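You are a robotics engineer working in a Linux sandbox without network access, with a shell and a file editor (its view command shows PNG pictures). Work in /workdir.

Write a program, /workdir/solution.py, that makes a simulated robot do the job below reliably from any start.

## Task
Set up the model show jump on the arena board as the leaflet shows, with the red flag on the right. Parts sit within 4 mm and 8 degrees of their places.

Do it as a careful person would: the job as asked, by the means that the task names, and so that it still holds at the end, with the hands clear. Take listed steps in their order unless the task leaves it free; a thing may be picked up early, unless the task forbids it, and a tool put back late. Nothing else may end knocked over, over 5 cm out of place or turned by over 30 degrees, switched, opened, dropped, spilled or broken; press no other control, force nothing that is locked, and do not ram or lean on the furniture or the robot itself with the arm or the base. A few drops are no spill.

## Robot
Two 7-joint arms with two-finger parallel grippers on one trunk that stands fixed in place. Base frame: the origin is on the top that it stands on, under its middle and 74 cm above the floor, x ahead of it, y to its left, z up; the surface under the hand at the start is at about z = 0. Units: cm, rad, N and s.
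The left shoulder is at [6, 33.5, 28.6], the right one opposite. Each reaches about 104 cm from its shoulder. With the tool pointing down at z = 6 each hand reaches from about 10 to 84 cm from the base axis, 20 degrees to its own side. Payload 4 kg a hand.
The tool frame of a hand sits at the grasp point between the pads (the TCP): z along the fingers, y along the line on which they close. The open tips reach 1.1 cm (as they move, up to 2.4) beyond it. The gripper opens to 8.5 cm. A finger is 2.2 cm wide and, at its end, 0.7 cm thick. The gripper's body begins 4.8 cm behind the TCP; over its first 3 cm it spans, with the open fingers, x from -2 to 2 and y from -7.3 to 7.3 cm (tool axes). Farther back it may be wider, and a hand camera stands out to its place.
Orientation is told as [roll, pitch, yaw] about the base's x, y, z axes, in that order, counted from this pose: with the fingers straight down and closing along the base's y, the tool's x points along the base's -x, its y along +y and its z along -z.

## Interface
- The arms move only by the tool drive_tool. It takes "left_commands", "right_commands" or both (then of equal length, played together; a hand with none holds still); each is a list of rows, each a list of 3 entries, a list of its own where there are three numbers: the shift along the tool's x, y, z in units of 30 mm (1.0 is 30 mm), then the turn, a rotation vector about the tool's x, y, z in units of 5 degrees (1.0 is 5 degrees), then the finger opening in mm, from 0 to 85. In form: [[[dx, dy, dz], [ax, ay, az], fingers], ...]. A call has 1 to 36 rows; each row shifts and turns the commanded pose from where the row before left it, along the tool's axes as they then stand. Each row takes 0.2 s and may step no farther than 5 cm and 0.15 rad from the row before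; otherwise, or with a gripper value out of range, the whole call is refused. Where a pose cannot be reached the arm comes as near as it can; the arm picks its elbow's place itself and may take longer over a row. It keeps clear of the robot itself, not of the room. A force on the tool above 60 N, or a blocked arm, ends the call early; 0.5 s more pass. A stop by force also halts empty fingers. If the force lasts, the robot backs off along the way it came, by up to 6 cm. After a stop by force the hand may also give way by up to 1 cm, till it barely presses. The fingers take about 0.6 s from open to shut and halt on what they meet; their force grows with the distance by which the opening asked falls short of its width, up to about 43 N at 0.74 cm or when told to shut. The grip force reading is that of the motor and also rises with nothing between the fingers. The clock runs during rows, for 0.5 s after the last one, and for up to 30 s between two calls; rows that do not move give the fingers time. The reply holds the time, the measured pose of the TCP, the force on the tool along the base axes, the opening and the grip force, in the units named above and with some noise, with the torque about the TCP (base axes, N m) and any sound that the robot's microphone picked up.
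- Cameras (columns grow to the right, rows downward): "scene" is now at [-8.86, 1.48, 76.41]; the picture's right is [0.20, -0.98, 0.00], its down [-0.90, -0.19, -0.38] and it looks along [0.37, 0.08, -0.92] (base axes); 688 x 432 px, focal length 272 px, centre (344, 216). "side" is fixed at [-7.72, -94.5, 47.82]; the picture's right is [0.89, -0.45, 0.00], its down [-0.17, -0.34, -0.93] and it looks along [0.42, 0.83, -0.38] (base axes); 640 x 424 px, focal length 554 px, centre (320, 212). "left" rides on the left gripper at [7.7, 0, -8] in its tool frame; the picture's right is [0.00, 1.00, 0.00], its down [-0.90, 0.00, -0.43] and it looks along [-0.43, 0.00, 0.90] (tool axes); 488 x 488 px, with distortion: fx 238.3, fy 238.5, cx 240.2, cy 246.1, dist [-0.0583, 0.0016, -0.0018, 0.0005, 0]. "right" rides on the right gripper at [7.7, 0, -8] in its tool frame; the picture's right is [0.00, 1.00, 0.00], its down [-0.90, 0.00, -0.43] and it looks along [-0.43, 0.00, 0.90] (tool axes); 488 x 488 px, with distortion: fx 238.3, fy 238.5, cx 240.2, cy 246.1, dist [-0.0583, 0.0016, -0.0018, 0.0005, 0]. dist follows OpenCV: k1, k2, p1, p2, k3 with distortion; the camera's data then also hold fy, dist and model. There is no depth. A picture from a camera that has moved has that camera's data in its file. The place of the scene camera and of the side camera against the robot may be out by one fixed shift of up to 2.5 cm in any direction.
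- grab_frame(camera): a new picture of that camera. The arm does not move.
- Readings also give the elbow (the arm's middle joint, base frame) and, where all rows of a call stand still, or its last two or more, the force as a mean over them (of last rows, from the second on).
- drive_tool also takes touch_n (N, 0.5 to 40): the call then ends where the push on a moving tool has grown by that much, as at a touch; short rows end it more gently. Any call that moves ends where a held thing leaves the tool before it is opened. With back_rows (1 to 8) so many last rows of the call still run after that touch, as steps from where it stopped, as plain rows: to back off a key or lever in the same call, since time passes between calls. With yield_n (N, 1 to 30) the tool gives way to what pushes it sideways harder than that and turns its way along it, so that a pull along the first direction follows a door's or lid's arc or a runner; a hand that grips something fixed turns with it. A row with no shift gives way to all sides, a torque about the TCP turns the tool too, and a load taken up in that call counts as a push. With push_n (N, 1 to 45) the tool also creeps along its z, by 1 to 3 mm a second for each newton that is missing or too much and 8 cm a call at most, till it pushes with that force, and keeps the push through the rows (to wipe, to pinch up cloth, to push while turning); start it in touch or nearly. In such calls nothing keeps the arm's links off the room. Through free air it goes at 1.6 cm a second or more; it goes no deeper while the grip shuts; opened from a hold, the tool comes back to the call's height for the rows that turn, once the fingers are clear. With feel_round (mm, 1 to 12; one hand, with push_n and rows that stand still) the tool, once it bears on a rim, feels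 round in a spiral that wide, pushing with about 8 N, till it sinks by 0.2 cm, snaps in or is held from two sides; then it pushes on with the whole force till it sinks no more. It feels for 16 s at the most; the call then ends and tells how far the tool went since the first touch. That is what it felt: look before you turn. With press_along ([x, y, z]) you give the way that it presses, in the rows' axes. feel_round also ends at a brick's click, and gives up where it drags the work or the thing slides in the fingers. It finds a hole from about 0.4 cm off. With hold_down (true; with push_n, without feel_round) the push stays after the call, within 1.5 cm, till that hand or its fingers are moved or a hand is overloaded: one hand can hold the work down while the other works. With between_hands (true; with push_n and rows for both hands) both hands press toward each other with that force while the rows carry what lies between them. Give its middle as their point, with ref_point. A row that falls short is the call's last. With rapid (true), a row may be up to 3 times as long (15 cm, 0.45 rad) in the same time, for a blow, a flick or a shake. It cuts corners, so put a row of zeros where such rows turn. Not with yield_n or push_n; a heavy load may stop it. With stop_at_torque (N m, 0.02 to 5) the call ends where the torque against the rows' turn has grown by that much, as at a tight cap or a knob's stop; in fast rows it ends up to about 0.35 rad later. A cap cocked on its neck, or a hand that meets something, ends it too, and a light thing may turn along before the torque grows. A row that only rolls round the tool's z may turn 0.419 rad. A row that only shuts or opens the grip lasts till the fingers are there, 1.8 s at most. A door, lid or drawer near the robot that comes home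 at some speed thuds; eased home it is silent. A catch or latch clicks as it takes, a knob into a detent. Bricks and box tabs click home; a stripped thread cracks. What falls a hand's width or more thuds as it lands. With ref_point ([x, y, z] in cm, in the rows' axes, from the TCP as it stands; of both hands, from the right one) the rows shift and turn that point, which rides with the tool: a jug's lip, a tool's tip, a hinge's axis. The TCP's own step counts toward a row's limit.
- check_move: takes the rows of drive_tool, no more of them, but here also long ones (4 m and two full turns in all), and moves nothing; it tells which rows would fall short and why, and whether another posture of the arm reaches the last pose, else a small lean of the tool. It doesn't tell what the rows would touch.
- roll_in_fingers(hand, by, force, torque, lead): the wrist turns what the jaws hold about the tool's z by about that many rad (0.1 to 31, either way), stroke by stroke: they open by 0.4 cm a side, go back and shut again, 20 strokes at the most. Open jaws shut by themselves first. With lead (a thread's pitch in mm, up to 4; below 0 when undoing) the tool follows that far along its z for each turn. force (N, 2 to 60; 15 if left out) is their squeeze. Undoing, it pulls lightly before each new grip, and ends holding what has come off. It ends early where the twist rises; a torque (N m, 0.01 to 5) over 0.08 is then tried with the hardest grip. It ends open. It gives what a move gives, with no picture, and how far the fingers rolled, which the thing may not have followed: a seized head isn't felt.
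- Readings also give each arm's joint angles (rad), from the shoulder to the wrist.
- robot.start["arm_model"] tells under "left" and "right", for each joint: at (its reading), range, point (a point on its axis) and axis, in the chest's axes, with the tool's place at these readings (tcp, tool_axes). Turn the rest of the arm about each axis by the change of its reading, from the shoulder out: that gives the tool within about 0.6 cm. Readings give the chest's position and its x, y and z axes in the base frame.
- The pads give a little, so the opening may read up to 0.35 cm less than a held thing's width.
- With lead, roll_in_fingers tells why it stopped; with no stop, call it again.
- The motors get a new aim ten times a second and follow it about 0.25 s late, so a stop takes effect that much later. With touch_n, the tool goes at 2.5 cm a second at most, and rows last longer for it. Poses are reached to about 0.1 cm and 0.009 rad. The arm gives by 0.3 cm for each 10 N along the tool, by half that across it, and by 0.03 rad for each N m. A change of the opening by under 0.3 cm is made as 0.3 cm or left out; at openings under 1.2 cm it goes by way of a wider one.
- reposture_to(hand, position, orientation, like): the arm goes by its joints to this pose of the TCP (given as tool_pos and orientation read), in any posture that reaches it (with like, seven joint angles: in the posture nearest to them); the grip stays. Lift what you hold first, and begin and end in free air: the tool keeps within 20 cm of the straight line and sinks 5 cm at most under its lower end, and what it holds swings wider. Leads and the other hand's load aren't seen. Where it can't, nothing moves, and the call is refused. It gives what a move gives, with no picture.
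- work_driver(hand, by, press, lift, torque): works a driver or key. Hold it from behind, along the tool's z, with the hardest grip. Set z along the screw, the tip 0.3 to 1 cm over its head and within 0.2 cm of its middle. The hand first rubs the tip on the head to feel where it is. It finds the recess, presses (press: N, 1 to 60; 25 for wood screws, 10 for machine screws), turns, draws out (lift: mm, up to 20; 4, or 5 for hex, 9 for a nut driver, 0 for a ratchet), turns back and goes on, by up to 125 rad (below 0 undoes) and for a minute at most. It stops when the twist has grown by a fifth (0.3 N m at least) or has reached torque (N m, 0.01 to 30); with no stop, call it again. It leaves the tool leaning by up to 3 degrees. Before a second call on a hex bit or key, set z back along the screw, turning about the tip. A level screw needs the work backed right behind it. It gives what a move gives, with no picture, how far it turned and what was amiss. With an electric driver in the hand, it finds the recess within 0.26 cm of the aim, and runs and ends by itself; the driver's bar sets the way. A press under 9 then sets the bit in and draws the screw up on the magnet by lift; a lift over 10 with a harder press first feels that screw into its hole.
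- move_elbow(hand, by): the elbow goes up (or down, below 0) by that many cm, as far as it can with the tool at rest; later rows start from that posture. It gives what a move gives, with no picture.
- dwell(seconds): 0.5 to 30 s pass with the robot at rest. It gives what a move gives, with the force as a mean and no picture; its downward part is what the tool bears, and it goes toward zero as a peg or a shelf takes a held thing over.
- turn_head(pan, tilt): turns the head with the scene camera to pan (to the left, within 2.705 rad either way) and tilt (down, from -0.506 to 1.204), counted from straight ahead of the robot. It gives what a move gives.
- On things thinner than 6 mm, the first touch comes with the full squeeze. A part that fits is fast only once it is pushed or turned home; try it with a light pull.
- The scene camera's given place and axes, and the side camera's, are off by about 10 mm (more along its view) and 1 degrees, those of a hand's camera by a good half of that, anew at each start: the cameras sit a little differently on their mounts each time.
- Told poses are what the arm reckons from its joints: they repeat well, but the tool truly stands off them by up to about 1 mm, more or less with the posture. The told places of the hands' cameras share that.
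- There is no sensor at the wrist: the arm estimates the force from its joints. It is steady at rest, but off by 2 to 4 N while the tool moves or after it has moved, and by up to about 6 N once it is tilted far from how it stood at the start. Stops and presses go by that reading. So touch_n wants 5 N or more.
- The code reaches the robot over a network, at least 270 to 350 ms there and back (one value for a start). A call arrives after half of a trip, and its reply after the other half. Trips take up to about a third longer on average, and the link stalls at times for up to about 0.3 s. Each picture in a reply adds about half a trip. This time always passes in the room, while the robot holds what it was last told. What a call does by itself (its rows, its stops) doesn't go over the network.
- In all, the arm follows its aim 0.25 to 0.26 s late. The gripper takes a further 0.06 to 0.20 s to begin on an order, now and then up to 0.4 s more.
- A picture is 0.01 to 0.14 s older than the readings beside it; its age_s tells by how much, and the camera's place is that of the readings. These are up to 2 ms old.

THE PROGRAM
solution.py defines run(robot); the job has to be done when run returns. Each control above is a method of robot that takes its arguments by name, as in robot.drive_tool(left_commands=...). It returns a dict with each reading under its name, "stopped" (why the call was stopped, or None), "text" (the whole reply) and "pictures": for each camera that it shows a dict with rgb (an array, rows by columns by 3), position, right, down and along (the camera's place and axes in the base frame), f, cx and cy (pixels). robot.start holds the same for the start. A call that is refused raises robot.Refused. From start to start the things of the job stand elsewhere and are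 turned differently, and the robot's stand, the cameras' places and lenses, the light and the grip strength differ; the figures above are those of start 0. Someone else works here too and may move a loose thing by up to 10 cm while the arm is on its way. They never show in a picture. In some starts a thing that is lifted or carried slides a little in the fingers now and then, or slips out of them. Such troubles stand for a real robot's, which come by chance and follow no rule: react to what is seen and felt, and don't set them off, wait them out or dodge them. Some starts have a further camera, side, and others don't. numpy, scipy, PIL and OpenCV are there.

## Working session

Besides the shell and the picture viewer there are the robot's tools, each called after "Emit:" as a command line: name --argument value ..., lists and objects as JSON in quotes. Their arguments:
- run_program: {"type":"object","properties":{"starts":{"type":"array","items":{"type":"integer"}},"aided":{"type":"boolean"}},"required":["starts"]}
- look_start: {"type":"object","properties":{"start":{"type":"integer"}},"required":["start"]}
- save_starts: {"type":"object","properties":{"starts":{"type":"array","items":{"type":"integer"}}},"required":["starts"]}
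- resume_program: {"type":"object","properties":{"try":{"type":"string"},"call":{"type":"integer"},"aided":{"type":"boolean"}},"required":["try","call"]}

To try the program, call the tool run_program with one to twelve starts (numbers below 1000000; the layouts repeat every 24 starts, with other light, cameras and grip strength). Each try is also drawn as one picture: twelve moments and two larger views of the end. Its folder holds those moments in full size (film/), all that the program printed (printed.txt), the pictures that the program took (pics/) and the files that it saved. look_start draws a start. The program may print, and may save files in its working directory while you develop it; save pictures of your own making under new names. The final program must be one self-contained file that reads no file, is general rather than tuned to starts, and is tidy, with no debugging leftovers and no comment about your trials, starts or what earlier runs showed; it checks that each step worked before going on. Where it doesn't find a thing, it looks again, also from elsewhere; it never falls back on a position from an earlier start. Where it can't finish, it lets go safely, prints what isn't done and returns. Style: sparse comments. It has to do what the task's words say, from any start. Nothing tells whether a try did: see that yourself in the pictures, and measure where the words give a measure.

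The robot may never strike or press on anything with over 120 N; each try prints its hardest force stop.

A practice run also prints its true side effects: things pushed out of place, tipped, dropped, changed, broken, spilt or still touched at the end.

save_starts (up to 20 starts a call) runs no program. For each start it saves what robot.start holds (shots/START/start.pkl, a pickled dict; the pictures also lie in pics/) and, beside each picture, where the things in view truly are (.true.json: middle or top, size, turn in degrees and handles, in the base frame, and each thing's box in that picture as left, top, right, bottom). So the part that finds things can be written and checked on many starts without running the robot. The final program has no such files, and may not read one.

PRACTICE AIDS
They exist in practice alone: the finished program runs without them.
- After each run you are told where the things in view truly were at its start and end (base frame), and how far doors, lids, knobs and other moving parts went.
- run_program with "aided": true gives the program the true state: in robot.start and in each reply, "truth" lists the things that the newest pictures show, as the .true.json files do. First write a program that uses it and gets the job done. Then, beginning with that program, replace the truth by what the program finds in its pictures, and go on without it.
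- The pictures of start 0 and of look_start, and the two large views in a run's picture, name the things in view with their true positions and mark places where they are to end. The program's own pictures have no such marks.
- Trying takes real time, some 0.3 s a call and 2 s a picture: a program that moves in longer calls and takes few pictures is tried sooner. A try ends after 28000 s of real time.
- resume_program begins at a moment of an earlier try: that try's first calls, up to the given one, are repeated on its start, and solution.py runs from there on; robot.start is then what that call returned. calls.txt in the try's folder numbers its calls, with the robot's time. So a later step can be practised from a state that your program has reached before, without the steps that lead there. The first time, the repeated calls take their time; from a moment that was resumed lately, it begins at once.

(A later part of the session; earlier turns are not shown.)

Emit:
run_program --starts '[1238,1300,1301,1302,1303,1304,1305,1306,1307,1308,1309,1310]' --aided true

```text
start 1238: the program ran to its end; ended at 952 s after 368 calls; force stops 0; side effects: none; picture: runs/038_start1238/film.png
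truly, at the start (base frame, cm): arena board middle [28.9, 23.4, 0.9], turned 87.0 degrees; short standard middle [38.7, 59.7, 6.6], turned -89.0 degrees; jump cup middle [39.7, -6.8, 0.8], turned -91.0 degrees; short standard middle [39.0, 48.5, 6.6], turned -89.0 degrees; jump cup middle [40.2, -24.8, 0.8], turned -149.0 degrees; red striped pole middle [19.2, 55.0, 1.8], turned -86.0 degrees; tall standard middle [38.6, 65.3, 8.6], turned -89.0 degrees; jump cup middle [43.2, 11.4, 0.8], turned -161.0 degrees; tall standard middle [38.8, 54.1, 8.6], turned -89.0 degrees; jump cup middle [27.6, 0.2, 0.8], turned -116.0 degrees; blue striped pole middle [24.2, 55.3, 1.8], turned -86.0 degrees; brick wall middle [17.8, -8.4, 2.5], turned 18.0 degrees; flower planter middle [35.7, -0.2, 1.6], turned -172.0 degrees; white flag middle [43.9, -2.8, 3.0], turned -94.0 degrees; flower planter middle [7.0, 7.1, 1.6], turned 61.0 degrees; red flag middle [54.4, -2.9, 3.0], turned 118.0 degrees
truly, at the end (base frame, cm): arena board middle [28.8, 23.2, 0.9], turned 87.0 degrees; short standard middle [29.5, 36.7, 6.7], turned 87.0 degrees; jump cup middle [28.3, 10.8, 8.9], turned 87.0 degrees; short standard middle [28.2, 9.7, 6.7], turned 87.0 degrees; jump cup middle [23.2, 36.0, 11.9], turned -94.0 degrees; red striped pole middle [28.9, 23.2, 9.1], turned 88.0 degrees; tall standard middle [23.3, 37.0, 8.7], turned -4.0 degrees; jump cup middle [29.4, 35.7, 8.9], turned -93.0 degrees; tall standard middle [22.0, 10.1, 8.7], turned -93.0 degrees; jump cup middle [22.1, 11.1, 11.9], turned 87.0 degrees; blue striped pole middle [22.7, 23.5, 12.1], turned 87.0 degrees; brick wall middle [28.9, 23.2, 3.8], turned -93.0 degrees; flower planter middle [34.0, 17.9, 2.9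], turned 87.0 degrees; white flag middle [22.0, 9.1, 18.4], turned -93.0 degrees; flower planter middle [34.6, 28.0, 2.9], turned 86.0 degrees; red flag middle [23.3, 38.0, 18.4], turned 88.0 degrees
The jump is set up.
sim 952 s, real 1047 s, 113 pictures

start 1300: the program ran to its end; ended at 824 s after 329 calls; force stops 0; side effects: none; picture: runs/038_start1300/film.png
truly, at the start (base frame, cm): arena board middle [28.3, 22.5, 0.9], turned -100.0 degrees; short standard middle [42.3, 57.7, 6.6], turned -105.0 degrees; jump cup middle [16.4, -4.2, 0.8], turned -127.0 degrees; short standard middle [39.4, 46.9, 6.6], turned -105.0 degrees; jump cup middle [40.8, -20.1, 0.8], turned 8.0 degrees; red striped pole middle [22.0, 57.3, 1.8], turned -106.0 degrees; tall standard middle [43.7, 63.1, 8.6], turned -105.0 degrees; jump cup middle [35.8, 0.4, 0.8], turned 164.0 degrees; tall standard middle [40.8, 52.3, 8.6], turned -105.0 degrees; jump cup middle [40.9, -28.4, 0.8], turned 167.0 degrees; blue striped pole middle [26.8, 55.9, 1.8], turned -106.0 degrees; brick wall middle [18.0, -18.4, 2.5], turned 172.0 degrees; flower planter middle [42.1, 0.1, 1.6], turned -91.0 degrees; white flag middle [51.3, -6.9, 3.0], turned -163.0 degrees; flower planter middle [47.3, 14.8, 1.6], turned -179.0 degrees; red flag middle [26.5, -9.8, 3.0], turned -107.0 degrees
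truly, at the end (base frame, cm): arena board middle [28.2, 22.4, 0.9], turned -101.0 degrees; short standard middle [25.7, 9.1, 6.7], turned -101.0 degrees; jump cup middle [26.0, 10.1, 8.9], turned 79.0 degrees; short standard middle [30.7, 35.6, 6.7], turned 170.0 degrees; jump cup middle [36.6, 33.5, 11.9], turned -100.0 degrees; red striped pole middle [28.3, 22.3, 9.1], turned 79.0 degrees; tall standard middle [31.8, 7.9, 8.7], turned -100.0 degrees; jump cup middle [32.0, 9.0, 11.9], turned 79.0 degrees; tall standard middle [36.8, 34.5, 8.7], turned -100.0 degrees; jump cup middle [30.6, 34.6, 8.9], turned -100.0 degrees; blue striped pole middle [34.3, 21.2, 12.1], turned -100.0 degrees; brick wall middle [28.3, 22.4, 3.8], turned -101.0 degrees; flower planter middle [21.9, 18.5, 2.9], turned -100.0 degrees; white flag middle [36.9, 35.5, 18.4], turned 80.0 degrees; flower planter middle [23.7, 28.3, 2.9], turned -100.0 degrees; red flag middle [31.7, 6.9, 18.4], turned -100.0 degrees
The jump is set up.
sim 824 s, real 914 s, 110 pictures

start 1301: the program ran to its end; ended at 864 s after 357 calls; force stops 0; side effects: none; picture: runs/038_start1301/film.png
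truly, at the start (base frame, cm): arena board middle [32.7, 17.8, 0.9], turned -99.0 degrees; short standard middle [39.1, 55.0, 6.6], turned -65.0 degrees; jump cup middle [49.3, 0.4, 0.8], turned -105.0 degrees; short standard middle [43.9, 44.9, 6.6], turned -65.0 degrees; jump cup middle [47.9, 7.4, 0.8], turned -94.0 degrees; red striped pole middle [15.7, 49.3, 1.8], turned -71.0 degrees; tall standard middle [36.7, 60.1, 8.6], turned -65.0 degrees; jump cup middle [5.5, -8.8, 0.8], turned -126.0 degrees; tall standard middle [41.5, 49.9, 8.6], turned -65.0 degrees; jump cup middle [38.0, -25.9, 0.8], turned -113.0 degrees; blue striped pole middle [20.4, 51.0, 1.8], turned -71.0 degrees; brick wall middle [18.6, -8.0, 2.5], turned 147.0 degrees; flower planter middle [22.2, -26.6, 1.6], turned 158.0 degrees; white flag middle [61.7, -2.9, 3.0], turned -14.0 degrees; flower planter middle [30.8, -12.2, 1.6], turned -68.0 degrees; red flag middle [47.1, -16.8, 3.0], turned 93.0 degrees
truly, at the end (base frame, cm): arena board middle [32.6, 18.0, 0.9], turned -98.0 degrees; short standard middle [30.6, 4.6, 6.7], turned -98.0 degrees; jump cup middle [36.9, 4.7, 11.9], turned 82.0 degrees; short standard middle [34.6, 31.4, 6.7], turned -98.0 degrees; jump cup middle [30.7, 5.7, 8.9], turned 82.0 degrees; red striped pole middle [32.5, 18.0, 9.1], turned -98.0 degrees; tall standard middle [36.8, 3.7, 8.7], turned -98.0 degrees; jump cup middle [40.5, 29.4, 11.9], turned -99.0 degrees; tall standard middle [40.7, 30.5, 8.7], turned -98.0 degrees; jump cup middle [34.4, 30.3, 8.9], turned -98.0 degrees; blue striped pole middle [38.7, 17.0, 12.1], turned -98.0 degrees; brick wall middle [32.6, 18.0, 3.8], turned -98.0 degrees; flower planter middle [27.9, 23.7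, 2.9], turned 82.0 degrees; white flag middle [40.8, 31.4, 18.4], turned 81.0 degrees; flower planter middle [26.5, 13.9, 2.9], turned -98.0 degrees; red flag middle [36.6, 2.8, 18.4], turned -99.0 degrees
The jump is set up.
sim 864 s, real 960 s, 119 pictures

start 1302: the program ran to its end; ended at 800 s after 323 calls; force stops 0; side effects: none; picture: runs/038_start1302/film.png
truly, at the start (base frame, cm): arena board middle [30.2, 12.9, 0.9], turned -82.0 degrees; short standard middle [36.6, 50.0, 6.6], turned -95.0 degrees; jump cup middle [38.1, -18.9, 0.8], turned -140.0 degrees; short standard middle [35.6, 38.8, 6.6], turned -95.0 degrees; jump cup middle [35.0, -30.4, 0.8], turned 146.0 degrees; red striped pole middle [20.4, 48.8, 1.8], turned -98.0 degrees; tall standard middle [37.1, 55.5, 8.6], turned -95.0 degrees; jump cup middle [32.1, -39.8, 0.8], turned 18.0 degrees; tall standard middle [36.1, 44.4, 8.6], turned -95.0 degrees; jump cup middle [29.1, -12.9, 0.8], turned 158.0 degrees; blue striped pole middle [25.4, 48.1, 1.8], turned -98.0 degrees; brick wall middle [24.2, -30.4, 2.5], turned -94.0 degrees; flower planter middle [10.7, 2.9, 1.6], turned -95.0 degrees; white flag middle [44.9, -23.6, 3.0], turned -165.0 degrees; flower planter middle [13.2, -11.9, 1.6], turned 79.0 degrees; red flag middle [47.2, -32.2, 3.0], turned -164.0 degrees
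truly, at the end (base frame, cm): arena board middle [30.2, 12.9, 0.9], turned -82.0 degrees; short standard middle [28.4, 26.3, 6.7], turned -82.0 degrees; jump cup middle [38.0, 1.4, 11.9], turned 98.0 degrees; short standard middle [32.0, -0.5, 6.7], turned -82.0 degrees; jump cup middle [28.5, 25.2, 8.9], turned -82.0 degrees; red striped pole middle [30.2, 12.9, 9.1], turned -82.0 degrees; tall standard middle [38.1, 0.3, 8.7], turned -82.0 degrees; jump cup middle [34.7, 26.1, 11.9], turned -82.0 degrees; tall standard middle [34.5, 27.1, 8.7], turned -82.0 degrees; jump cup middle [31.8, 0.5, 8.9], turned 98.0 degrees; blue striped pole middle [36.4, 13.7, 12.1], turned -82.0 degrees; brick wall middle [30.2, 12.8, 3.8], turned 98.0 degrees; flower planter middle [24.0, 17.1, 2.9], turned -82.0 degrees; white flag middle [34.4, 28.1, 18.4], turned 98.0 degrees; flower planter middle [25.4, 7.1, 2.9], turned -82.0 degrees; red flag middle [38.3, -0.6, 18.4], turned -82.0 degrees
Trying again: the fingers missed the planter.
The jump is set up.
sim 800 s, real 889 s, 106 pictures

start 1303: the program ran to its end; ended at 858 s after 329 calls; force stops 0; side effects: none; picture: runs/038_start1303/film.png
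truly, at the start (base frame, cm): arena board middle [30.9, 12.3, 0.9], turned -95.0 degrees; short standard middle [40.9, 46.0, 6.6], turned -81.0 degrees; jump cup middle [12.0, 18.4, 0.8], turned 148.0 degrees; short standard middle [42.6, 34.9, 6.6], turned -81.0 degrees; jump cup middle [43.8, -15.1, 0.8], turned -92.0 degrees; red striped pole middle [21.5, 45.2, 1.8], turned -82.0 degrees; tall standard middle [40.1, 51.5, 8.6], turned -81.0 degrees; jump cup middle [49.2, -25.5, 0.8], turned -77.0 degrees; tall standard middle [41.7, 40.5, 8.6], turned -81.0 degrees; jump cup middle [21.6, -9.9, 0.8], turned -33.0 degrees; blue striped pole middle [26.4, 45.9, 1.8], turned -82.0 degrees; brick wall middle [24.7, -17.9, 2.5], turned 0.0 degrees; flower planter middle [25.8, -38.1, 1.6], turned 34.0 degrees; white flag middle [43.9, -9.0, 3.0], turned -40.0 degrees; flower planter middle [38.9, -22.0, 1.6], turned 80.0 degrees; red flag middle [51.2, -9.4, 3.0], turned -16.0 degrees
truly, at the end (base frame, cm): arena board middle [30.9, 12.2, 0.9], turned -95.0 degrees; short standard middle [29.7, -1.3, 6.7], turned -95.0 degrees; jump cup middle [32.1, 24.6, 8.9], turned -95.0 degrees; short standard middle [32.2, 25.6, 6.7], turned 85.0 degrees; jump cup middle [36.0, -0.8, 11.9], turned 85.0 degrees; red striped pole middle [31.0, 12.1, 9.1], turned 85.0 degrees; tall standard middle [35.9, -1.8, 8.7], turned -95.0 degrees; jump cup middle [38.2, 24.0, 11.9], turned -95.0 degrees; tall standard middle [38.3, 25.0, 8.7], turned -95.0 degrees; jump cup middle [29.8, -0.2, 8.9], turned 84.0 degrees; blue striped pole middle [37.1, 11.5, 12.1], turned -95.0 degrees; brick wall middle [30.9, 12.2, 3.8], turned -95.0 degrees; flower planter middle [25.9, 17.6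, 2.9], turned -95.0 degrees; white flag middle [38.4, 26.1, 18.4], turned 85.0 degrees; flower planter middle [25.0, 7.7, 2.9], turned 85.0 degrees; red flag middle [35.8, -2.9, 18.4], turned -95.0 degrees
The jump is set up.
sim 858 s, real 957 s, 108 pictures

start 1304: the program ran to its end; ended at 910 s after 367 calls; force stops 0; side effects: none; picture: runs/038_start1304/film.png
truly, at the start (base frame, cm): arena board middle [23.5, 6.9, 0.9], turned -99.0 degrees; short standard middle [41.2, 37.1, 6.6], turned -91.0 degrees; jump cup middle [37.3, -26.1, 0.8], turned -73.0 degrees; short standard middle [41.1, 25.9, 6.6], turned -91.0 degrees; jump cup middle [37.3, -36.4, 0.8], turned -7.0 degrees; red striped pole middle [23.9, 46.4, 1.8], turned -110.0 degrees; tall standard middle [41.2, 42.7, 8.6], turned -91.0 degrees; jump cup middle [42.9, -12.4, 0.8], turned 22.0 degrees; tall standard middle [41.1, 31.5, 8.6], turned -91.0 degrees; jump cup middle [50.6, -22.8, 0.8], turned -33.0 degrees; blue striped pole middle [28.5, 44.7, 1.8], turned -110.0 degrees; brick wall middle [58.3, -16.3, 2.5], turned -5.0 degrees; flower planter middle [43.8, -0.1, 1.6], turned 149.0 degrees; white flag middle [49.9, -7.2, 3.0], turned -115.0 degrees; flower planter middle [25.0, -15.9, 1.6], turned -41.0 degrees; red flag middle [46.1, -31.1, 3.0], turned 163.0 degrees
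truly, at the end (base frame, cm): arena board middle [23.5, 6.5, 0.9], turned -98.0 degrees; short standard middle [25.5, 19.9, 6.7], turned 172.0 degrees; jump cup middle [21.7, -5.8, 8.9], turned 82.0 degrees; short standard middle [21.5, -6.8, 6.7], turned -99.0 degrees; jump cup middle [31.5, 17.9, 11.9], turned -98.0 degrees; red striped pole middle [23.5, 6.5, 9.1], turned -99.0 degrees; tall standard middle [27.7, -7.7, 8.7], turned -99.0 degrees; jump cup middle [27.8, -6.7, 11.9], turned 81.0 degrees; tall standard middle [31.6, 18.9, 8.7], turned -8.0 degrees; jump cup middle [25.3, 18.8, 8.9], turned -98.0 degrees; blue striped pole middle [29.6, 5.6, 12.1], turned 82.0 degrees; brick wall middle [23.5, 6.5, 3.8], turned 82.0 degrees; flower planter middle [18.8, 12.2, 2.9], turned -98.0 degrees; white flag middle [31.8, 19.9, 18.4], turned 82.0 degrees; flower planter middle [17.3, 2.4, 2.9], turned -98.0 degrees; red flag middle [27.5, -8.7, 18.4], turned -99.0 degrees
Trying again: the fingers missed the planter.
Trying again: the cup wasn't made out in the fingers.
The jump is set up.
sim 909 s, real 976 s, 120 pictures

start 1305: the program ran to its end; ended at 914 s after 358 calls; force stops 0; side effects: none; picture: runs/038_start1305/film.png
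truly, at the start (base frame, cm): arena board middle [25.0, -7.4, 0.9], turned -166.0 degrees; short standard middle [41.0, 28.1, 6.6], turned -97.0 degrees; jump cup middle [47.9, -23.2, 0.8], turned 147.0 degrees; short standard middle [39.7, 17.0, 6.6], turned -97.0 degrees; jump cup middle [26.3, -35.3, 0.8], turned 143.0 degrees; red striped pole middle [26.0, 27.6, 1.8], turned -108.0 degrees; tall standard middle [41.6, 33.7, 8.6], turned -97.0 degrees; jump cup middle [54.0, -48.5, 0.8], turned -47.0 degrees; tall standard middle [40.4, 22.6, 8.6], turned -97.0 degrees; jump cup middle [21.4, -43.0, 0.8], turned 32.0 degrees; blue striped pole middle [30.8, 26.0, 1.8], turned -108.0 degrees; brick wall middle [24.9, -52.9, 2.5], turned 8.0 degrees; flower planter middle [30.4, -25.5, 1.6], turned -129.0 degrees; white flag middle [44.6, -30.0, 3.0], turned 16.0 degrees; flower planter middle [34.3, -38.9, 1.6], turned -2.0 degrees; red flag middle [43.7, -44.2, 3.0], turned 121.0 degrees
truly, at the end (base frame, cm): arena board middle [25.0, -7.3, 0.9], turned -166.0 degrees; short standard middle [11.9, -10.5, 6.7], turned -167.0 degrees; jump cup middle [38.6, -10.4, 11.9], turned -166.0 degrees; short standard middle [38.1, -4.0, 6.7], turned -76.0 degrees; jump cup middle [14.4, -16.3, 11.9], turned 14.0 degrees; red striped pole middle [24.9, -7.3, 9.1], turned 14.0 degrees; tall standard middle [39.6, -10.1, 8.7], turned -76.0 degrees; jump cup middle [37.1, -4.3, 8.9], turned -166.0 degrees; tall standard middle [13.4, -16.5, 8.7], turned -166.0 degrees; jump cup middle [12.9, -10.2, 8.9], turned 14.0 degrees; blue striped pole middle [26.5, -13.3, 12.1], turned 14.0 degrees; brick wall middle [25.0, -7.2, 3.8], turned 14.0 degrees; flower planter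 middle [28.6, -0.7, 2.9], turned 14.0 degrees; white flag middle [40.6, -9.8, 18.4], turned 14.0 degrees; flower planter middle [18.9, -3.1, 2.9], turned 14.0 degrees; red flag middle [12.4, -16.7, 18.4], turned -166.0 degrees
Trying again: the wall wasn't made out in the fingers.
Trying again: the fingers missed the planter.
The jump is set up.
sim 914 s, real 988 s, 113 pictures

start 1306: the program ran to its end; ended at 873 s after 345 calls; force stops 0; side effects: none; picture: runs/038_start1306/film.png
truly, at the start (base frame, cm): arena board middle [32.8, 23.0, 0.9], turned -92.0 degrees; short standard middle [47.7, 48.0, 6.6], turned -90.0 degrees; jump cup middle [40.5, -21.8, 0.8], turned -160.0 degrees; short standard middle [47.6, 36.8, 6.6], turned -90.0 degrees; jump cup middle [37.9, -1.6, 0.8], turned -121.0 degrees; red striped pole middle [23.8, 54.9, 1.8], turned -57.0 degrees; tall standard middle [47.7, 53.6, 8.6], turned -90.0 degrees; jump cup middle [38.3, -28.0, 0.8], turned 58.0 degrees; tall standard middle [47.6, 42.4, 8.6], turned -90.0 degrees; jump cup middle [17.7, -14.5, 0.8], turned 42.0 degrees; blue striped pole middle [28.0, 57.6, 1.8], turned -57.0 degrees; brick wall middle [11.8, -11.2, 2.5], turned 89.0 degrees; flower planter middle [28.4, -4.0, 1.6], turned 69.0 degrees; white flag middle [35.0, -10.0, 3.0], turned 45.0 degrees; flower planter middle [12.1, 12.0, 1.6], turned -160.0 degrees; red flag middle [46.7, -1.9, 3.0], turned 36.0 degrees
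truly, at the end (base frame, cm): arena board middle [32.9, 23.0, 0.9], turned -92.0 degrees; short standard middle [32.4, 9.5, 6.7], turned -92.0 degrees; jump cup middle [39.6, 35.1, 11.9], turned -92.0 degrees; short standard middle [33.4, 36.5, 6.7], turned 178.0 degrees; jump cup middle [32.4, 10.6, 8.9], turned 88.0 degrees; red striped pole middle [32.8, 22.9, 9.1], turned 88.0 degrees; tall standard middle [38.6, 9.3, 8.7], turned -92.0 degrees; jump cup middle [33.3, 35.4, 8.9], turned -92.0 degrees; tall standard middle [39.6, 36.2, 8.7], turned -92.0 degrees; jump cup middle [38.6, 10.4, 11.9], turned 88.0 degrees; blue striped pole middle [39.0, 22.7, 12.1], turned -92.0 degrees; brick wall middle [32.9, 23.0, 3.8], turned 88.0 degrees; flower planter middle [27.2, 18.2, 2.9], turned -92.0 degrees; white flag middle [39.6, 37.1, 18.4], turned 88.0 degrees; flower planter middle [27.5, 28.1, 2.9], turned -92.0 degrees; red flag middle [38.6, 8.3, 18.4], turned -92.0 degrees
Trying again: the short standard slipped out of the fingers.
The jump is set up.
sim 872 s, real 965 s, 119 pictures

start 1307: the program ran to its end; ended at 1084 s after 390 calls; force stops 0; side effects: none; picture: runs/038_start1307/film.png
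truly, at the start (base frame, cm): arena board middle [32.1, 11.3, 0.9], turned 9.0 degrees; short standard middle [44.7, 46.8, 6.6], turned -101.0 degrees; jump cup middle [25.2, -6.7, 0.8], turned 164.0 degrees; short standard middle [42.6, 35.8, 6.6], turned -101.0 degrees; jump cup middle [43.1, -27.4, 0.8], turned -50.0 degrees; red striped pole middle [22.2, 42.0, 1.8], turned -78.0 degrees; tall standard middle [45.8, 52.3, 8.6], turned -101.0 degrees; jump cup middle [31.5, -10.6, 0.8], turned 25.0 degrees; tall standard middle [43.7, 41.3, 8.6], turned -101.0 degrees; jump cup middle [39.4, -5.0, 0.8], turned 30.0 degrees; blue striped pole middle [27.1, 43.0, 1.8], turned -78.0 degrees; brick wall middle [20.7, -25.9, 2.5], turned -100.0 degrees; flower planter middle [27.9, -20.6, 1.6], turned -122.0 degrees; white flag middle [48.6, -14.7, 3.0], turned 123.0 degrees; flower planter middle [39.0, -16.4, 1.6], turned 176.0 degrees; red flag middle [41.5, -11.2, 3.0], turned 35.0 degrees
truly, at the end (base frame, cm): arena board middle [32.2, 11.2, 0.9], turned 8.0 degrees; short standard middle [18.8, 9.4, 6.7], turned -82.0 degrees; jump cup middle [19.9, 9.5, 8.9], turned 8.0 degrees; short standard middle [45.6, 13.1, 6.7], turned -82.0 degrees; jump cup middle [19.0, 15.6, 11.9], turned 7.0 degrees; red striped pole middle [32.2, 11.3, 9.1], turned -172.0 degrees; tall standard middle [18.0, 15.5, 8.7], turned 98.0 degrees; jump cup middle [43.6, 19.1, 11.9], turned -172.0 degrees; tall standard middle [44.7, 19.2, 8.7], turned 98.0 degrees; jump cup middle [44.5, 13.0, 8.9], turned -172.0 degrees; blue striped pole middle [31.3, 17.3, 12.1], turned 8.0 degrees; brick wall middle [32.2, 11.2, 3.8], turned -172.0 degrees; flower planter middle [28.0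, 5.1, 2.9], turned -172.0 degrees; white flag middle [46.8, 4.0, 1.7], turned 59.0 degrees; flower planter middle [37.9, 6.4, 2.9], turned -172.0 degrees; red flag middle [45.7, 19.3, 18.4], turned 8.0 degrees
Trying again: the short standard slipped out of the fingers.
Trying again: the tall standard slipped out of the fingers.
Trying again: the white flag slipped out of the fingers.
Trying again: no way to take the white flag.
Trying again: no way to take the white flag.
Trying again: no way to take the white flag.
Trying again: no way to take the white flag.
Trying again: no way to take the white flag.
Trying again: no way to take the white flag.
Trying again: no way to take the white flag.
Stopping: no way to take the white flag.
Not done: the white flag.
sim 1084 s, real 1182 s, 131 pictures

start 1308: the program ran to its end; ended at 1242 s after 477 calls; force stops 0; side effects: none; picture: runs/038_start1308/film.png
truly, at the start (base frame, cm): arena board middle [31.0, 2.0, 0.9], turned -90.0 degrees; short standard middle [48.4, 32.3, 6.6], turned -83.0 degrees; jump cup middle [21.6, -20.3, 0.8], turned -85.0 degrees; short standard middle [49.8, 21.2, 6.6], turned -83.0 degrees; jump cup middle [44.1, -2.7, 0.8], turned 10.0 degrees; red striped pole middle [29.6, 39.3, 1.8], turned -106.0 degrees; tall standard middle [47.8, 37.9, 8.6], turned -83.0 degrees; jump cup middle [29.7, -21.5, 0.8], turned 15.0 degrees; tall standard middle [49.1, 26.8, 8.6], turned -83.0 degrees; jump cup middle [48.4, -15.1, 0.8], turned -2.0 degrees; blue striped pole middle [34.4, 38.0, 1.8], turned -106.0 degrees; brick wall middle [20.4, -40.7, 2.5], turned -97.0 degrees; flower planter middle [47.2, 5.2, 1.6], turned 92.0 degrees; white flag middle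 [54.3, -27.6, 3.0], turned -41.0 degrees; flower planter middle [8.7, -4.7, 1.6], turned -128.0 degrees; red flag middle [48.4, -37.8, 3.0], turned 10.0 degrees
truly, at the end (base frame, cm): arena board middle [31.0, 2.0, 0.9], turned -90.0 degrees; short standard middle [31.0, -11.5, 6.7], turned -90.0 degrees; jump cup middle [31.0, -10.4, 8.9], turned 90.0 degrees; short standard middle [31.0, 15.6, 6.7], turned -180.0 degrees; jump cup middle [37.3, 14.5, 11.9], turned -90.0 degrees; red striped pole middle [31.1, 2.1, 9.1], turned -90.0 degrees; tall standard middle [37.2, -11.5, 8.7], turned -90.0 degrees; jump cup middle [31.0, 14.5, 8.9], turned -89.0 degrees; tall standard middle [37.2, 15.5, 8.7], turned -180.0 degrees; jump cup middle [37.2, -10.4, 11.9], turned 91.0 degrees; blue striped pole middle [37.2, 2.0, 12.1], turned -90.0 degrees; brick wall middle [31.0, 2.0, 3.8], turned -90.0 degrees; flower planter middle [25.5, 7.0, 2.9], turned 90.0 degrees; white flag middle [37.3, 16.5, 18.4], turned 90.0 degrees; flower planter middle [25.5, -2.9, 2.9], turned -90.0 degrees; red flag middle [37.2, -12.5, 18.4], turned -90.0 degrees
Trying again: the planter slipped out of the fingers.
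Trying again: the red flag slipped out of the fingers.
Trying again: the white flag slipped out of the fingers.
The jump is set up.
sim 1242 s, real 1277 s, 138 pictures

start 1309: the program ran to its end; ended at 1035 s after 377 calls; force stops 0; side effects: none; picture: runs/038_start1309/film.png
truly, at the start (base frame, cm): arena board middle [31.1, -22.4, 0.9], turned -80.0 degrees; short standard middle [36.4, 12.2, 6.6], turned -72.0 degrees; jump cup middle [12.8, -22.2, 0.8], turned 44.0 degrees; short standard middle [39.9, 1.6, 6.6], turned -72.0 degrees; jump cup middle [18.4, -67.7, 0.8], turned -125.0 degrees; red striped pole middle [13.4, 7.5, 1.8], turned -72.0 degrees; tall standard middle [34.6, 17.5, 8.6], turned -72.0 degrees; jump cup middle [6.0, -48.3, 0.8], turned -93.0 degrees; tall standard middle [38.1, 6.9, 8.6], turned -72.0 degrees; jump cup middle [29.3, -56.1, 0.8], turned -135.0 degrees; blue striped pole middle [18.2, 9.0, 1.8], turned -72.0 degrees; brick wall middle [17.5, -42.6, 2.5], turned 180.0 degrees; flower planter middle [6.2, -63.0, 1.6], turned 144.0 degrees; white flag middle [38.0, -45.4, 3.0], turned -64.0 degrees; flower planter middle [40.8, -63.4, 1.6], turned 74.0 degrees; red flag middle [32.3, -43.9, 3.0], turned 145.0 degrees
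truly, at the end (base frame, cm): arena board middle [31.2, -22.5, 0.9], turned -80.0 degrees; short standard middle [33.6, -35.7, 6.7], turned -80.0 degrees; jump cup middle [29.0, -10.2, 8.9], turned -79.0 degrees; short standard middle [28.8, -9.2, 6.7], turned -169.0 degrees; jump cup middle [33.4, -34.7, 8.9], turned 100.0 degrees; red striped pole middle [31.2, -22.5, 9.1], turned -80.0 degrees; tall standard middle [39.7, -34.7, 8.7], turned -79.0 degrees; jump cup middle [39.5, -33.6, 11.9], turned 100.0 degrees; tall standard middle [34.9, -8.1, 8.7], turned -80.0 degrees; jump cup middle [35.1, -9.1, 11.9], turned -80.0 degrees; blue striped pole middle [37.4, -21.4, 12.1], turned 100.0 degrees; brick wall middle [31.2, -22.5, 3.8], turned -80.0 degrees; flower planter middle [26.7, -28.3, 2.9], turned -80.0 degrees; white flag middle [34.7, -7.1, 18.4], turned 100.0 degrees; flower planter middle [24.9, -18.5, 2.9], turned -80.0 degrees; red flag middle [39.9, -35.6, 18.4], turned -80.0 degrees
The jump is set up.
sim 1034 s, real 1182 s, 129 pictures

start 1310: the program ran to its end; ended at 2148 s after 765 calls; force stops 0; side effects: none; picture: runs/038_start1310/film.png
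truly, at the start (base frame, cm): arena board middle [28.9, 23.4, 0.9], turned 87.0 degrees; short standard middle [38.7, 59.7, 6.6], turned -89.0 degrees; jump cup middle [39.7, -6.8, 0.8], turned -91.0 degrees; short standard middle [39.0, 48.5, 6.6], turned -89.0 degrees; jump cup middle [40.2, -24.8, 0.8], turned -149.0 degrees; red striped pole middle [19.2, 55.0, 1.8], turned -86.0 degrees; tall standard middle [38.6, 65.3, 8.6], turned -89.0 degrees; jump cup middle [43.2, 11.4, 0.8], turned -161.0 degrees; tall standard middle [38.8, 54.1, 8.6], turned -89.0 degrees; jump cup middle [27.6, 0.2, 0.8], turned -116.0 degrees; blue striped pole middle [24.2, 55.3, 1.8], turned -86.0 degrees; brick wall middle [17.8, -8.4, 2.5], turned 18.0 degrees; flower planter middle [35.7, -0.2, 1.6], turned -172.0 degrees; white flag middle [43.9, -2.8, 3.0], turned -94.0 degrees; flower planter middle [7.0, 7.1, 1.6], turned 61.0 degrees; red flag middle [54.4, -2.9, 3.0], turned 118.0 degrees
truly, at the end (base frame, cm): arena board middle [28.9, 23.4, 0.9], turned 86.0 degrees; short standard middle [29.9, 36.9, 6.7], turned -5.0 degrees; jump cup middle [21.9, 11.4, 11.9], turned 86.0 degrees; short standard middle [28.0, 10.0, 6.7], turned -94.0 degrees; jump cup middle [23.7, 36.2, 11.9], turned -94.0 degrees; red striped pole middle [28.9, 23.3, 9.1], turned 86.0 degrees; tall standard middle [21.8, 10.4, 8.7], turned 176.0 degrees; jump cup middle [29.8, 35.8, 8.9], turned -94.0 degrees; tall standard middle [23.7, 37.3, 8.7], turned -94.0 degrees; jump cup middle [28.0, 11.0, 8.9], turned 86.0 degrees; blue striped pole middle [22.8, 23.8, 12.1], turned 86.0 degrees; brick wall middle [29.0, 23.5, 3.8], turned -94.0 degrees; flower planter middle [34.1, 18.1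, 2.9], turned -94.0 degrees; white flag middle [43.9, -2.8, 3.0], turned -94.0 degrees; flower planter middle [34.7, 28.1, 2.9], turned 86.0 degrees; red flag middle [32.0, 36.6, 4.8], turned 82.0 degrees
Trying again: the left tall standard didn't go home.
Trying again: the red flag slipped out of the fingers.
Stopping: a red flag wasn't found.
Not done: the red flag, the white flag.
sim 2148 s, real 1845 s, 268 pictures
```

```bash
cd /workdir && grep -v "observe" runs/038_start1307/log.txt | grep -n -B14 -A45 "white flag slipped" | cut -c1-210
```

```text
664-339/844s     drive l park>travel 4 [ 1.47 58.58 50.07] y100.2 t0.2 err [-0.01 -0.01  0.07] 0.28 w 2.83 F [1.7, 0.9, -0.2] q [-1.1 -0.1  0.5  1.3  0.1  1.9 -0.1]  
665-340/850s     drive r approach>travel 24 [ 48.95 -15.63  10.93] y-57.4 t0.3 err [-0.15 -0.03 -0.27] 0.40 w 4.97 F [0.6, 0.3, 1.0] q [ 0.4  0.6  0.   1.7 -0.   0.8 -1.4]  
666-341/850s PIC 114 right _run_code><module>>approach
667-341/850s choose ('white flag', '[ 49.11 -15.54   0.  ] y122.9 t0.1', 'right', 'w', 2.09, '[ 49.1  -15.54   2.7 ] y-57.1 t0.1', 'the white flag', 'cost -0.2') (0.0s)
668-342/852s     drive r <module>>take 3 [ 49.15 -15.62  11.25] y-56.9 t0.3 err [ 0.05 -0.07  0.05] 0.28 w 3.56 F [-1.3, 1.2, 0.4] q [ 0.4  0.6  0.   1.7 -0.   0.8 -1.3]  
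669-343/857s     drive r take>move 19 [ 49.17 -15.62   2.66] y-56.9 t0.3 err [ 0.07 -0.08 -0.04] 0.24 w 3.56 F [0.2, 0.3, 2.8] q [ 0.4  0.7  0.   1.8 -0.   0.6 -1.3]  
670-344/859s     drive r take>set_fingers 3 [ 49.18 -15.62   2.69] y-56.9 t0.3 err [ 0.06 -0.06  0.  ] 0.21 w 2.07 F [0.3, 0.4, 2.9] q [ 0.4  0.7  0.   1.8 -0.   0.6 -1.3]  
671-345/859s PIC 115 right <module>>take>study
672-345/859s grip fit 0.89 moved [-0.04  0.01 -0.04] [-0.  -0.1 -0. ]
673-345/859s grip fit 0.89 moved [-0.04 -0.09 -0.04] [-0.  -0.1 -0. ]
674-345/859s grip fit 0.87 moved [-0.04  0.11 -0.04] [ 0.  -0.1 -0. ]
675-345/859s likeness 189 (0.0s)
676-346/863s     drive r <module>>take 9 [ 49.18 -15.59   8.71] y-56.9 t0.3 err [ 0.04 -0.01  0.02] 0.11 w 2.07 F [0.1, 0.4, 0.3] q [ 0.4  0.6  0.   1.8 -0.   0.8 -1.4]  
677-347/865s     drive r bring>travel 19 [39.9   1.71 16.15] y-28.5 t0.3 err [ 21.71 -13.8   -6.3 ] 36.52 w 1.24 F [-0.2, 0.7, 1.0] q [ 0.7  0.6 -0.1  1.6  0.1  1.  -1.4] TOUCH right joints allow a turn about t
678:347/865s Trying again: the white flag slipped out of the fingers.
679-348/871s     drive r look_from>travel 23 [31.45 18.06 29.95] y101.9 t0.3 err [ 0.02  0.03 -0.05] 0.26 w 8.51 F [1.3, 0.2, 1.2] q [ 0.9  0.7 -0.6  0.9  0.4  1.6  0.5]  
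680-349/871s PIC 116 right inspect>look_at>look_from
681-349/871s see_board [32.23 11.23  0.06] y8.0 t0.0 (0.3s)
682-349/871s see_slot ('the wall', True) (0.0s)
683-349/871s see_slot ('the right planter', True) (0.1s)
684-349/871s see_slot ('the left planter', True) (0.1s)
685-349/871s see_slot ('the right short standard', True) (0.1s)
686-349/871s see_slot ('the left short standard', True) (0.1s)
687-349/871s see_slot ('the right tall standard', True) (0.1s)
688-349/871s see_slot ('the left tall standard', True) (0.1s)
689-349/871s see_slot ('the cup on the right short standard', True) (0.1s)
690-349/871s see_slot ('the cup on the left short standard', True) (0.1s)
691-349/871s see_slot ('the cup on the right tall standard', True) (0.1s)
692-349/871s see_slot ('the cup on the left tall standard', True) (0.1s)
693-349/871s see_slot ('the red pole', True) (0.0s)
694-349/871s see_slot ('the blue pole', True) (0.0s)
695-349/871s see_slot ('the red flag', True) (0.0s)
696-350/876s     drive r look_from>travel 9 [33.53  6.37 23.99] y137.3 t0.3 err [ 0.03 -0.02 -0.01] 0.32 w 8.51 F [0.3, 1.3, 2.5] q [ 0.5  0.6 -0.8  1.5  0.4  1.3  1.1]  
697-351/876s PIC 117 right search>look_at>look_from
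698-352/879s     drive r look_from>travel 7 [42.27  8.65 23.95] y123.0 t0.1 err [ 0.05 -0.05 -0.05] 0.24 w 8.51 F [-0.1, -0.1, 0.6] q [ 0.5  0.7 -0.7  1.2  0.4  1.4  1. ]  
699-353/879s PIC 118 right find>examine>look_from
700-354/884s     drive r look_from>travel 18 [51.21  4.19 23.95] y3.3 t0.1 err [-0.04  0.05 -0.05] 0.15 w 8.51 F [-0.6, 2.1, 2.2] q [ 0.6  0.7 -0.2  1.   0.1  1.4 -0.7]  
701-355/884s PIC 119 right find>examine>look_from
702-356/889s     drive r look_from>travel 19 [42.78 -1.36 24.01] y-116.8 t0.3 err [-0.01  0.04  0.01] 0.29 w 8.51 F [-0.4, 1.4, 2.1] q [ 0.9  0.5  0.3  1.5 -0.1  1.2 -2.6]  
703-357/889s PIC 120 right find>examine>look_from
704-357/889s triangulate ('white flag', '[48.83  1.65  1.06] y58.6 t76.5', 'up 0.23', [0.86, 0.84, 0.9], 'lead 1.00') (2.1s)
705-357/889s choose None (5.0s)
706-358/905s     drive r park>travel 28 [  1.36 -58.58  49.96] y-100.1 t0.1 err [-0.11  0.04 -0.04] 0.17 w 8.51 F [1.0, -0.1, 2.6] q [-0.6 -0.2  0.9  1.3  0.2  1.9 -0.2]  
707-359/913s     drive l drag_clear>travel 36 [52.86 12.72 18.56] y-153.1 t2.3 err [-0.09 -0.06 -0.21] 0.45 w 0.0 F [0.9, 1.3, -0.2] q [ 0.1  0.7 -0.6  1.4  0.4  1.2  1.9]  
708-360/915s     drive l drag_clear>travel 6 [48.01  2.06 13.2 ] y-179.8 t0.3 err [-0.12 -0.02 -0.01] 0.31 w 0.0 F [1.3, 0.3, -0.7] q [ 0.3  0.8 -0.7  1.5  0.5  1.1  2.1]  
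709-361/919s     drive l drag_clear>move 16 [48.06  2.03  5.27] y-179.8 t0.3 err [-0.07 -0.05 -0.04] 0.31 w 0.0 F [0.6, 1.7, -0.5] q [ 0.3  0.9 -0.6  1.5  0.6  0.9  2. ]  
710-362/922s     drive l drag_clear>move 10 [48.1   2.04  4.81] y-179.8 t0.2 err [-0.03 -0.04  0.6 ] 0.24 w 0.0 F [0.9, 1.9, 0.6] q [ 0.3  0.9 -0.6  1.5  0.6  0.9  2. ] TOUCH 
711-363/924s     drive l drag_clear>move 8 [50.87  3.19  4.71] y-179.8 t0.2 err [-0.  0.  0.] 0.17 w 0.0 F [0.1, 0.1, -0.5] q [ 0.3  0.9 -0.6  1.5  0.6  0.9  2.1]  
712-364/926s     drive l approach>drag_clear 7 [50.89  3.14 13.75] y-179.8 t0.2 err [ 0.03 -0.04  0.04] 0.30 w 0.0 F [-0.6, 0.6, 0.0] q [ 0.2  0.8 -0.7  1.4  0.5  1.1  2.2]  
713-364/926s drag_clear (True, 'white flag', '[51.6   2.8   1.06] y58.6 t76.5') (1.2s)
714-365/930s     drive l look_from>travel 10 [42.85  4.72 24.03] y-175.7 t0.1 err [0.04 0.12 0.03] 0.34 w 8.51 F [1.1, 0.8, 0.3] q [ 0.2  0.5 -0.7  1.5  0.4  1.2  2.1]  
715-366/930s PIC 121 left find>examine>look_from
716-367/938s     drive l look_from>travel 35 [52.53 11.34 23.93] y64.8 t0.3 err [-0.02  0.01 -0.07] 0.34 w 8.51 F [1.2, 1.1, -0.1] q [ 0.6  0.5  0.3  1.4 -0.2  1.3 -1.4]  
717-368/938s PIC 122 left find>examine>look_from
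718-369/943s     drive l look_from>travel 19 [53.52 -0.43 23.97] y-55.2 t0.2 err [ 0.02  0.04 -0.03] 0.24 w 8.51 F [1.2, 1.1, -0.3] q [ 0.5  0.7 -0.2  1.   0.1  1.4  0.3]  
719-370/943s PIC 123 left find>examine>look_from
720-370/943s triangulate ('white flag', '[48.99  1.67  1.31] y58.8 t90.0', 'up 0.00', [0.76, 0.54, 0.72], 'lead 0.99') (2.1s)
721-370/943s choose None (4.8s)
722-370/943s drag_clear (False, 'white flag', '[48.99  1.67  1.31] y58.8 t90.0') (3.4s)
723-370/943s Trying again: no way to take the white flag.
```

View /workdir/runs/038_start1307/film.png

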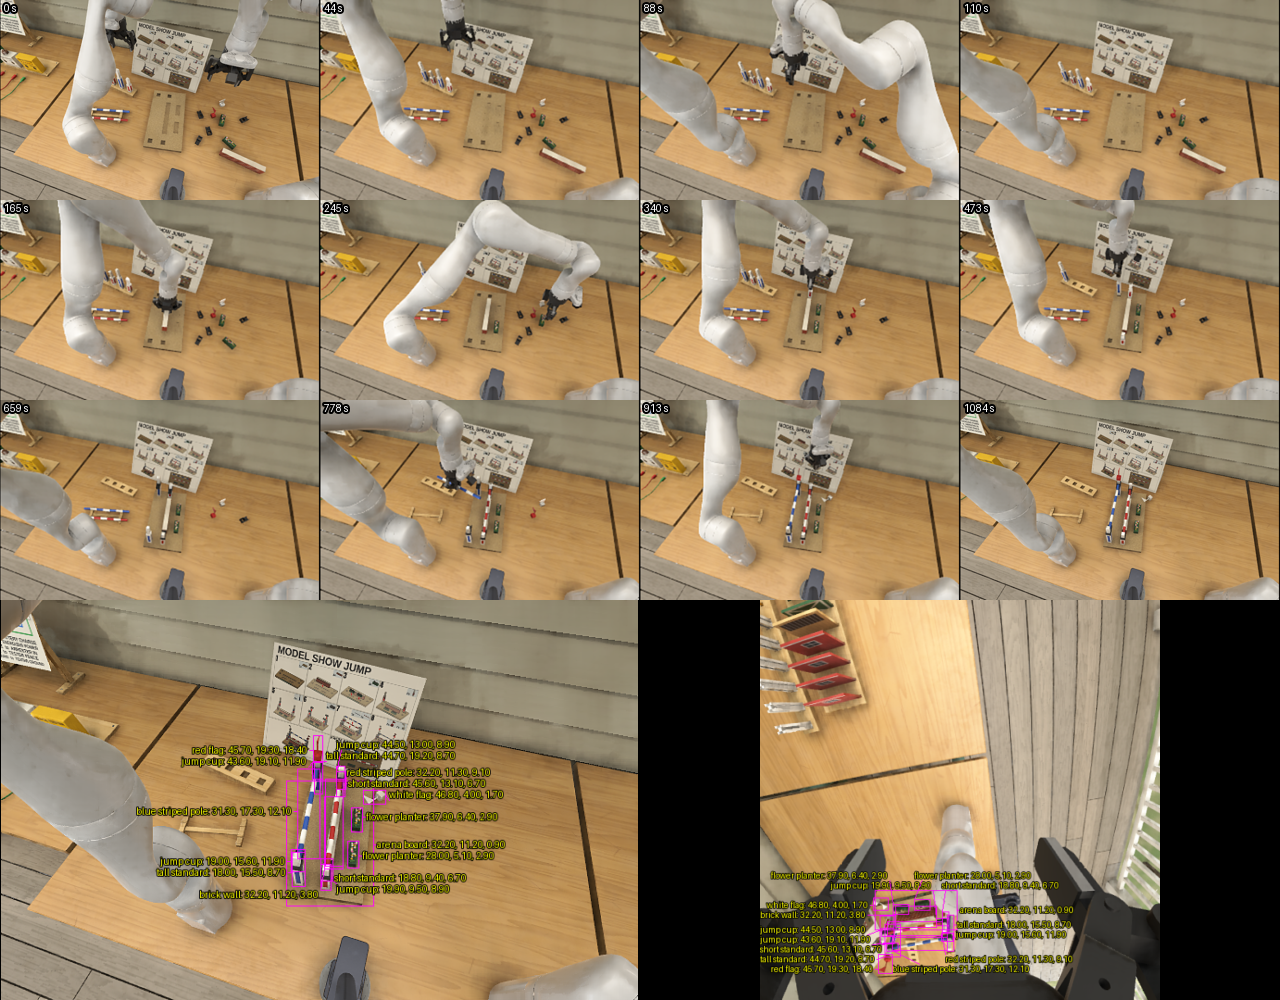

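```bash
cd /workdir && grep -v "observe" runs/038_start1310/log.txt | grep -n -B8 -A6 "red flag slipped" | cut -c1-260; grep -v "observe\|drive\|repos\|PIC" runs/038_start1310/log.txt | sed -n '/red flag slipped/,$p' | cut -c1-170 | head -40; sed -n '/def uncovering/,/def approach/p' src/90_job.py
```

```text
791-441/1190s     drive l take>set_fingers 3 [54.8  -3.79  2.7 ] y-62.8 t0.2 err [ 0.01 -0.02  0.01] 0.14 w 2.07 F [0.2, 0.6, 0.1] q [ 0.6  1.  -0.   1.2  0.   1.   0.4]  
792-442/1190s PIC 149 left <module>>take>study
793-442/1190s grip fit 0.90 moved [-0.03  0.01 -0.05] [-0.  -0.1  0. ]
794-442/1190s grip fit 0.90 moved [-0.03 -0.09 -0.05] [-0.  -0.1  0. ]
795-442/1190s grip fit 0.90 moved [-0.03  0.11 -0.05] [ 0.  -0.1  0. ]
796-442/1190s likeness 186 (0.0s)
797-443/1193s     drive l <module>>take 8 [54.83 -3.78  8.69] y-62.8 t0.2 err [ 0.03 -0.   -0.  ] 0.10 w 2.07 F [0.4, 0.1, -1.0] q [ 0.6  0.9 -0.   1.1  0.   1.1  0.4]  
798-444/1199s     drive l bring>travel 27 [27.89 36.5  23.6 ] y-91.8 t0.6 err [ 4.14 -0.62  1.15] 2.40 w 1.05 F [-0.3, -0.7, -0.6] q [-0.1 -0.1  0.   2.2 -0.   1.   1.8] TOUCH left joints allow a turn about the tool's z of: [1.396, -4.887] | heard: thud | stop
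799:444/1199s Trying again: the red flag slipped out of the fingers.
800-445/1204s     drive l look_from>travel 19 [31.34 24.16 23.97] y16.3 t0.3 err [ 0.06 -0.05 -0.03] 0.33 w 8.5 F [-1.1, 0.6, 0.5] q [-0.   0.  -0.3  2.1  0.   1.  -0.6]  
801-446/1204s PIC 150 left inspect>look_at>look_from
802-446/1204s see_board [28.94 23.26 -0.01] y85.8 t0.1 (0.3s)
803-446/1204s see_slot ('the wall', True) (0.0s)
804-446/1204s see_slot ('the right planter', True) (0.1s)
805-446/1204s see_slot ('the left planter', True) (0.1s)
444/1199s Trying again: the red flag slipped out of the fingers.
446/1204s see_board [28.94 23.26 -0.01] y85.8 t0.1 (0.3s)
446/1204s see_slot ('the wall', True) (0.0s)
446/1204s see_slot ('the right planter', True) (0.1s)
446/1204s see_slot ('the left planter', True) (0.1s)
446/1204s see_slot ('the right short standard', True) (0.1s)
446/1204s see_slot ('the left short standard', True) (0.1s)
446/1204s see_slot ('the right tall standard', True) (0.1s)
446/1204s see_slot ('the left tall standard', True) (0.1s)
446/1204s see_slot ('the cup on the right short standard', True) (0.1s)
446/1204s see_slot ('the cup on the left short standard', True) (0.1s)
446/1204s see_slot ('the cup on the right tall standard', True) (0.0s)
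446/1204s see_slot ('the cup on the left tall standard', True) (0.0s)
446/1204s see_slot ('the red pole', True) (0.0s)
446/1204s see_slot ('the blue pole', True) (0.0s)
764/2142s see_board [28.94 23.31  0.03] y86.0 t0.0 (0.1s)
764/2142s see_slot ('the red flag', False) (0.0s)
764/2142s Stopping: a red flag wasn't found.
765/2148s Not done: the red flag, the white flag.
765/2148s sim 2148 s, real 1845 s, 268 pictures
    def uncovering(self, thing):
        """A plan to lift a part off the jump again, where that is what keeps the hands from a fallen one."""
        def within_reach(gone):
            return within_grasp([self.space(arm, [thing, *gone], parked=True) for arm in self.arms], thing.kind, thing.T)

        gone = [s for s in self.world.slots if s.filled and s.lifts < 2 and s.kind in (PLANTER, *POLE.values(), *FLAG.values())]
        for s in gone if within_reach(gone) else []:
            others = [other for other in gone if other is not s]
            if not within_reach(others):
                part = Thing(s.kind, self.world.board @ s.at, 0.3)
                part.slot = s
                return self.moving_aside(part)
            gone = others

    def by_stages(self, things, slots, gone=()):
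        """A plan straight to a slot; else to a spot on the bench on the way there, turning a fallen part up in steps."""
        def onward(T, goals, limit):
            plan = self.plan([Thing(kind, T, 0)], goals, limit, [*things, *gone])
            return max(plan.cost, 0) if plan else np.inf

        kind, goals = things[0].kind, slots
        best = self.plan(things, slots, DIRECT_LIMIT, gone)
        tipped = kind.rests[1:] if any(t.T[2, 2] < 0.9 for t in things) else []
        for rests, limit in ((UPRIGHT, DIRECT_LIMIT - 1), (tipped, np.inf), (tipped, np.inf)):
            if rests and not best:
                spots = [T for R in rests for T in self.free_spots(kind, R)]
                goals = goals + [spot(T, 1.5, cache(partial(onward, T, goals, limit))) for T in spots]
                best = self.plan(things, goals, np.inf, gone)
        return best

    def choose(self, things, slots):
        """The next move toward filling a slot, or None. Parts that are in the way, or would be out of reach later, go first."""
        for s in slots:
            s.T = self.world.board @ s.at
        targets = join([t.solid for t in things] + [s.kind.solid.at(s.T) for s in slots])
        others = sorted((t for t in self.world.loose if t not in things and not t.doubt), key=lambda t: t.solid.gap(targets, 8))
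        near = [t for t in others if t.solid.gap(targets, 8) < 8]
        best = first(self.moving_aside(t) or self.uncovering(t) for t in others if self.hemmed_in(t.kind, t.T))
        best = best or self.by_stages(things, slots)
        if not best and near and self.by_stages(things, slots, near):
            best = first(map(self.moving_aside, near))
        return best

    def drag_clear(self, thing):
        """Presses the shut tips on a part that can't be gripped where it lies and draws it away; tells whether it could."""
        spaces = [self.space(arm, [thing], parked=True) for arm in self.arms]
        for i, tool, shift in drags(spaces, thing.kind, thing.T, self.world.levels):
            arm = self.arms[i]
            if self.reluctance(arm, tool):
                continue
            self.failed.append((arm, tool))
            self.use(arm)
            arm.opening = 0.0
            arm.travel(backed_off(tool), self.space(arm), [tool, shifted(tool, shift)])
            thing.rough, thing.view = True, None
            if not arm.move(backed_off(tool, 0.6), 0.5, touch_n=9) and arm.move(shifted(tool, -0.5 * Z), 0.12, touch_n=5):
                start = arm.tool
                arm.move(shifted(arm.aim, shift - 0.1 * Z), 0.4, touch_n=14)
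                thing.T = shifted(thing.T, (arm.tool - start)[:3, 3] * [1, 1, 0])
            clear = shifted(arm.aim, 0.5 * Z)
            arm.drive([clear] + line(clear, backed_off(clear), 1.5))
            return True
        return False

    def approach(self, slots):
```

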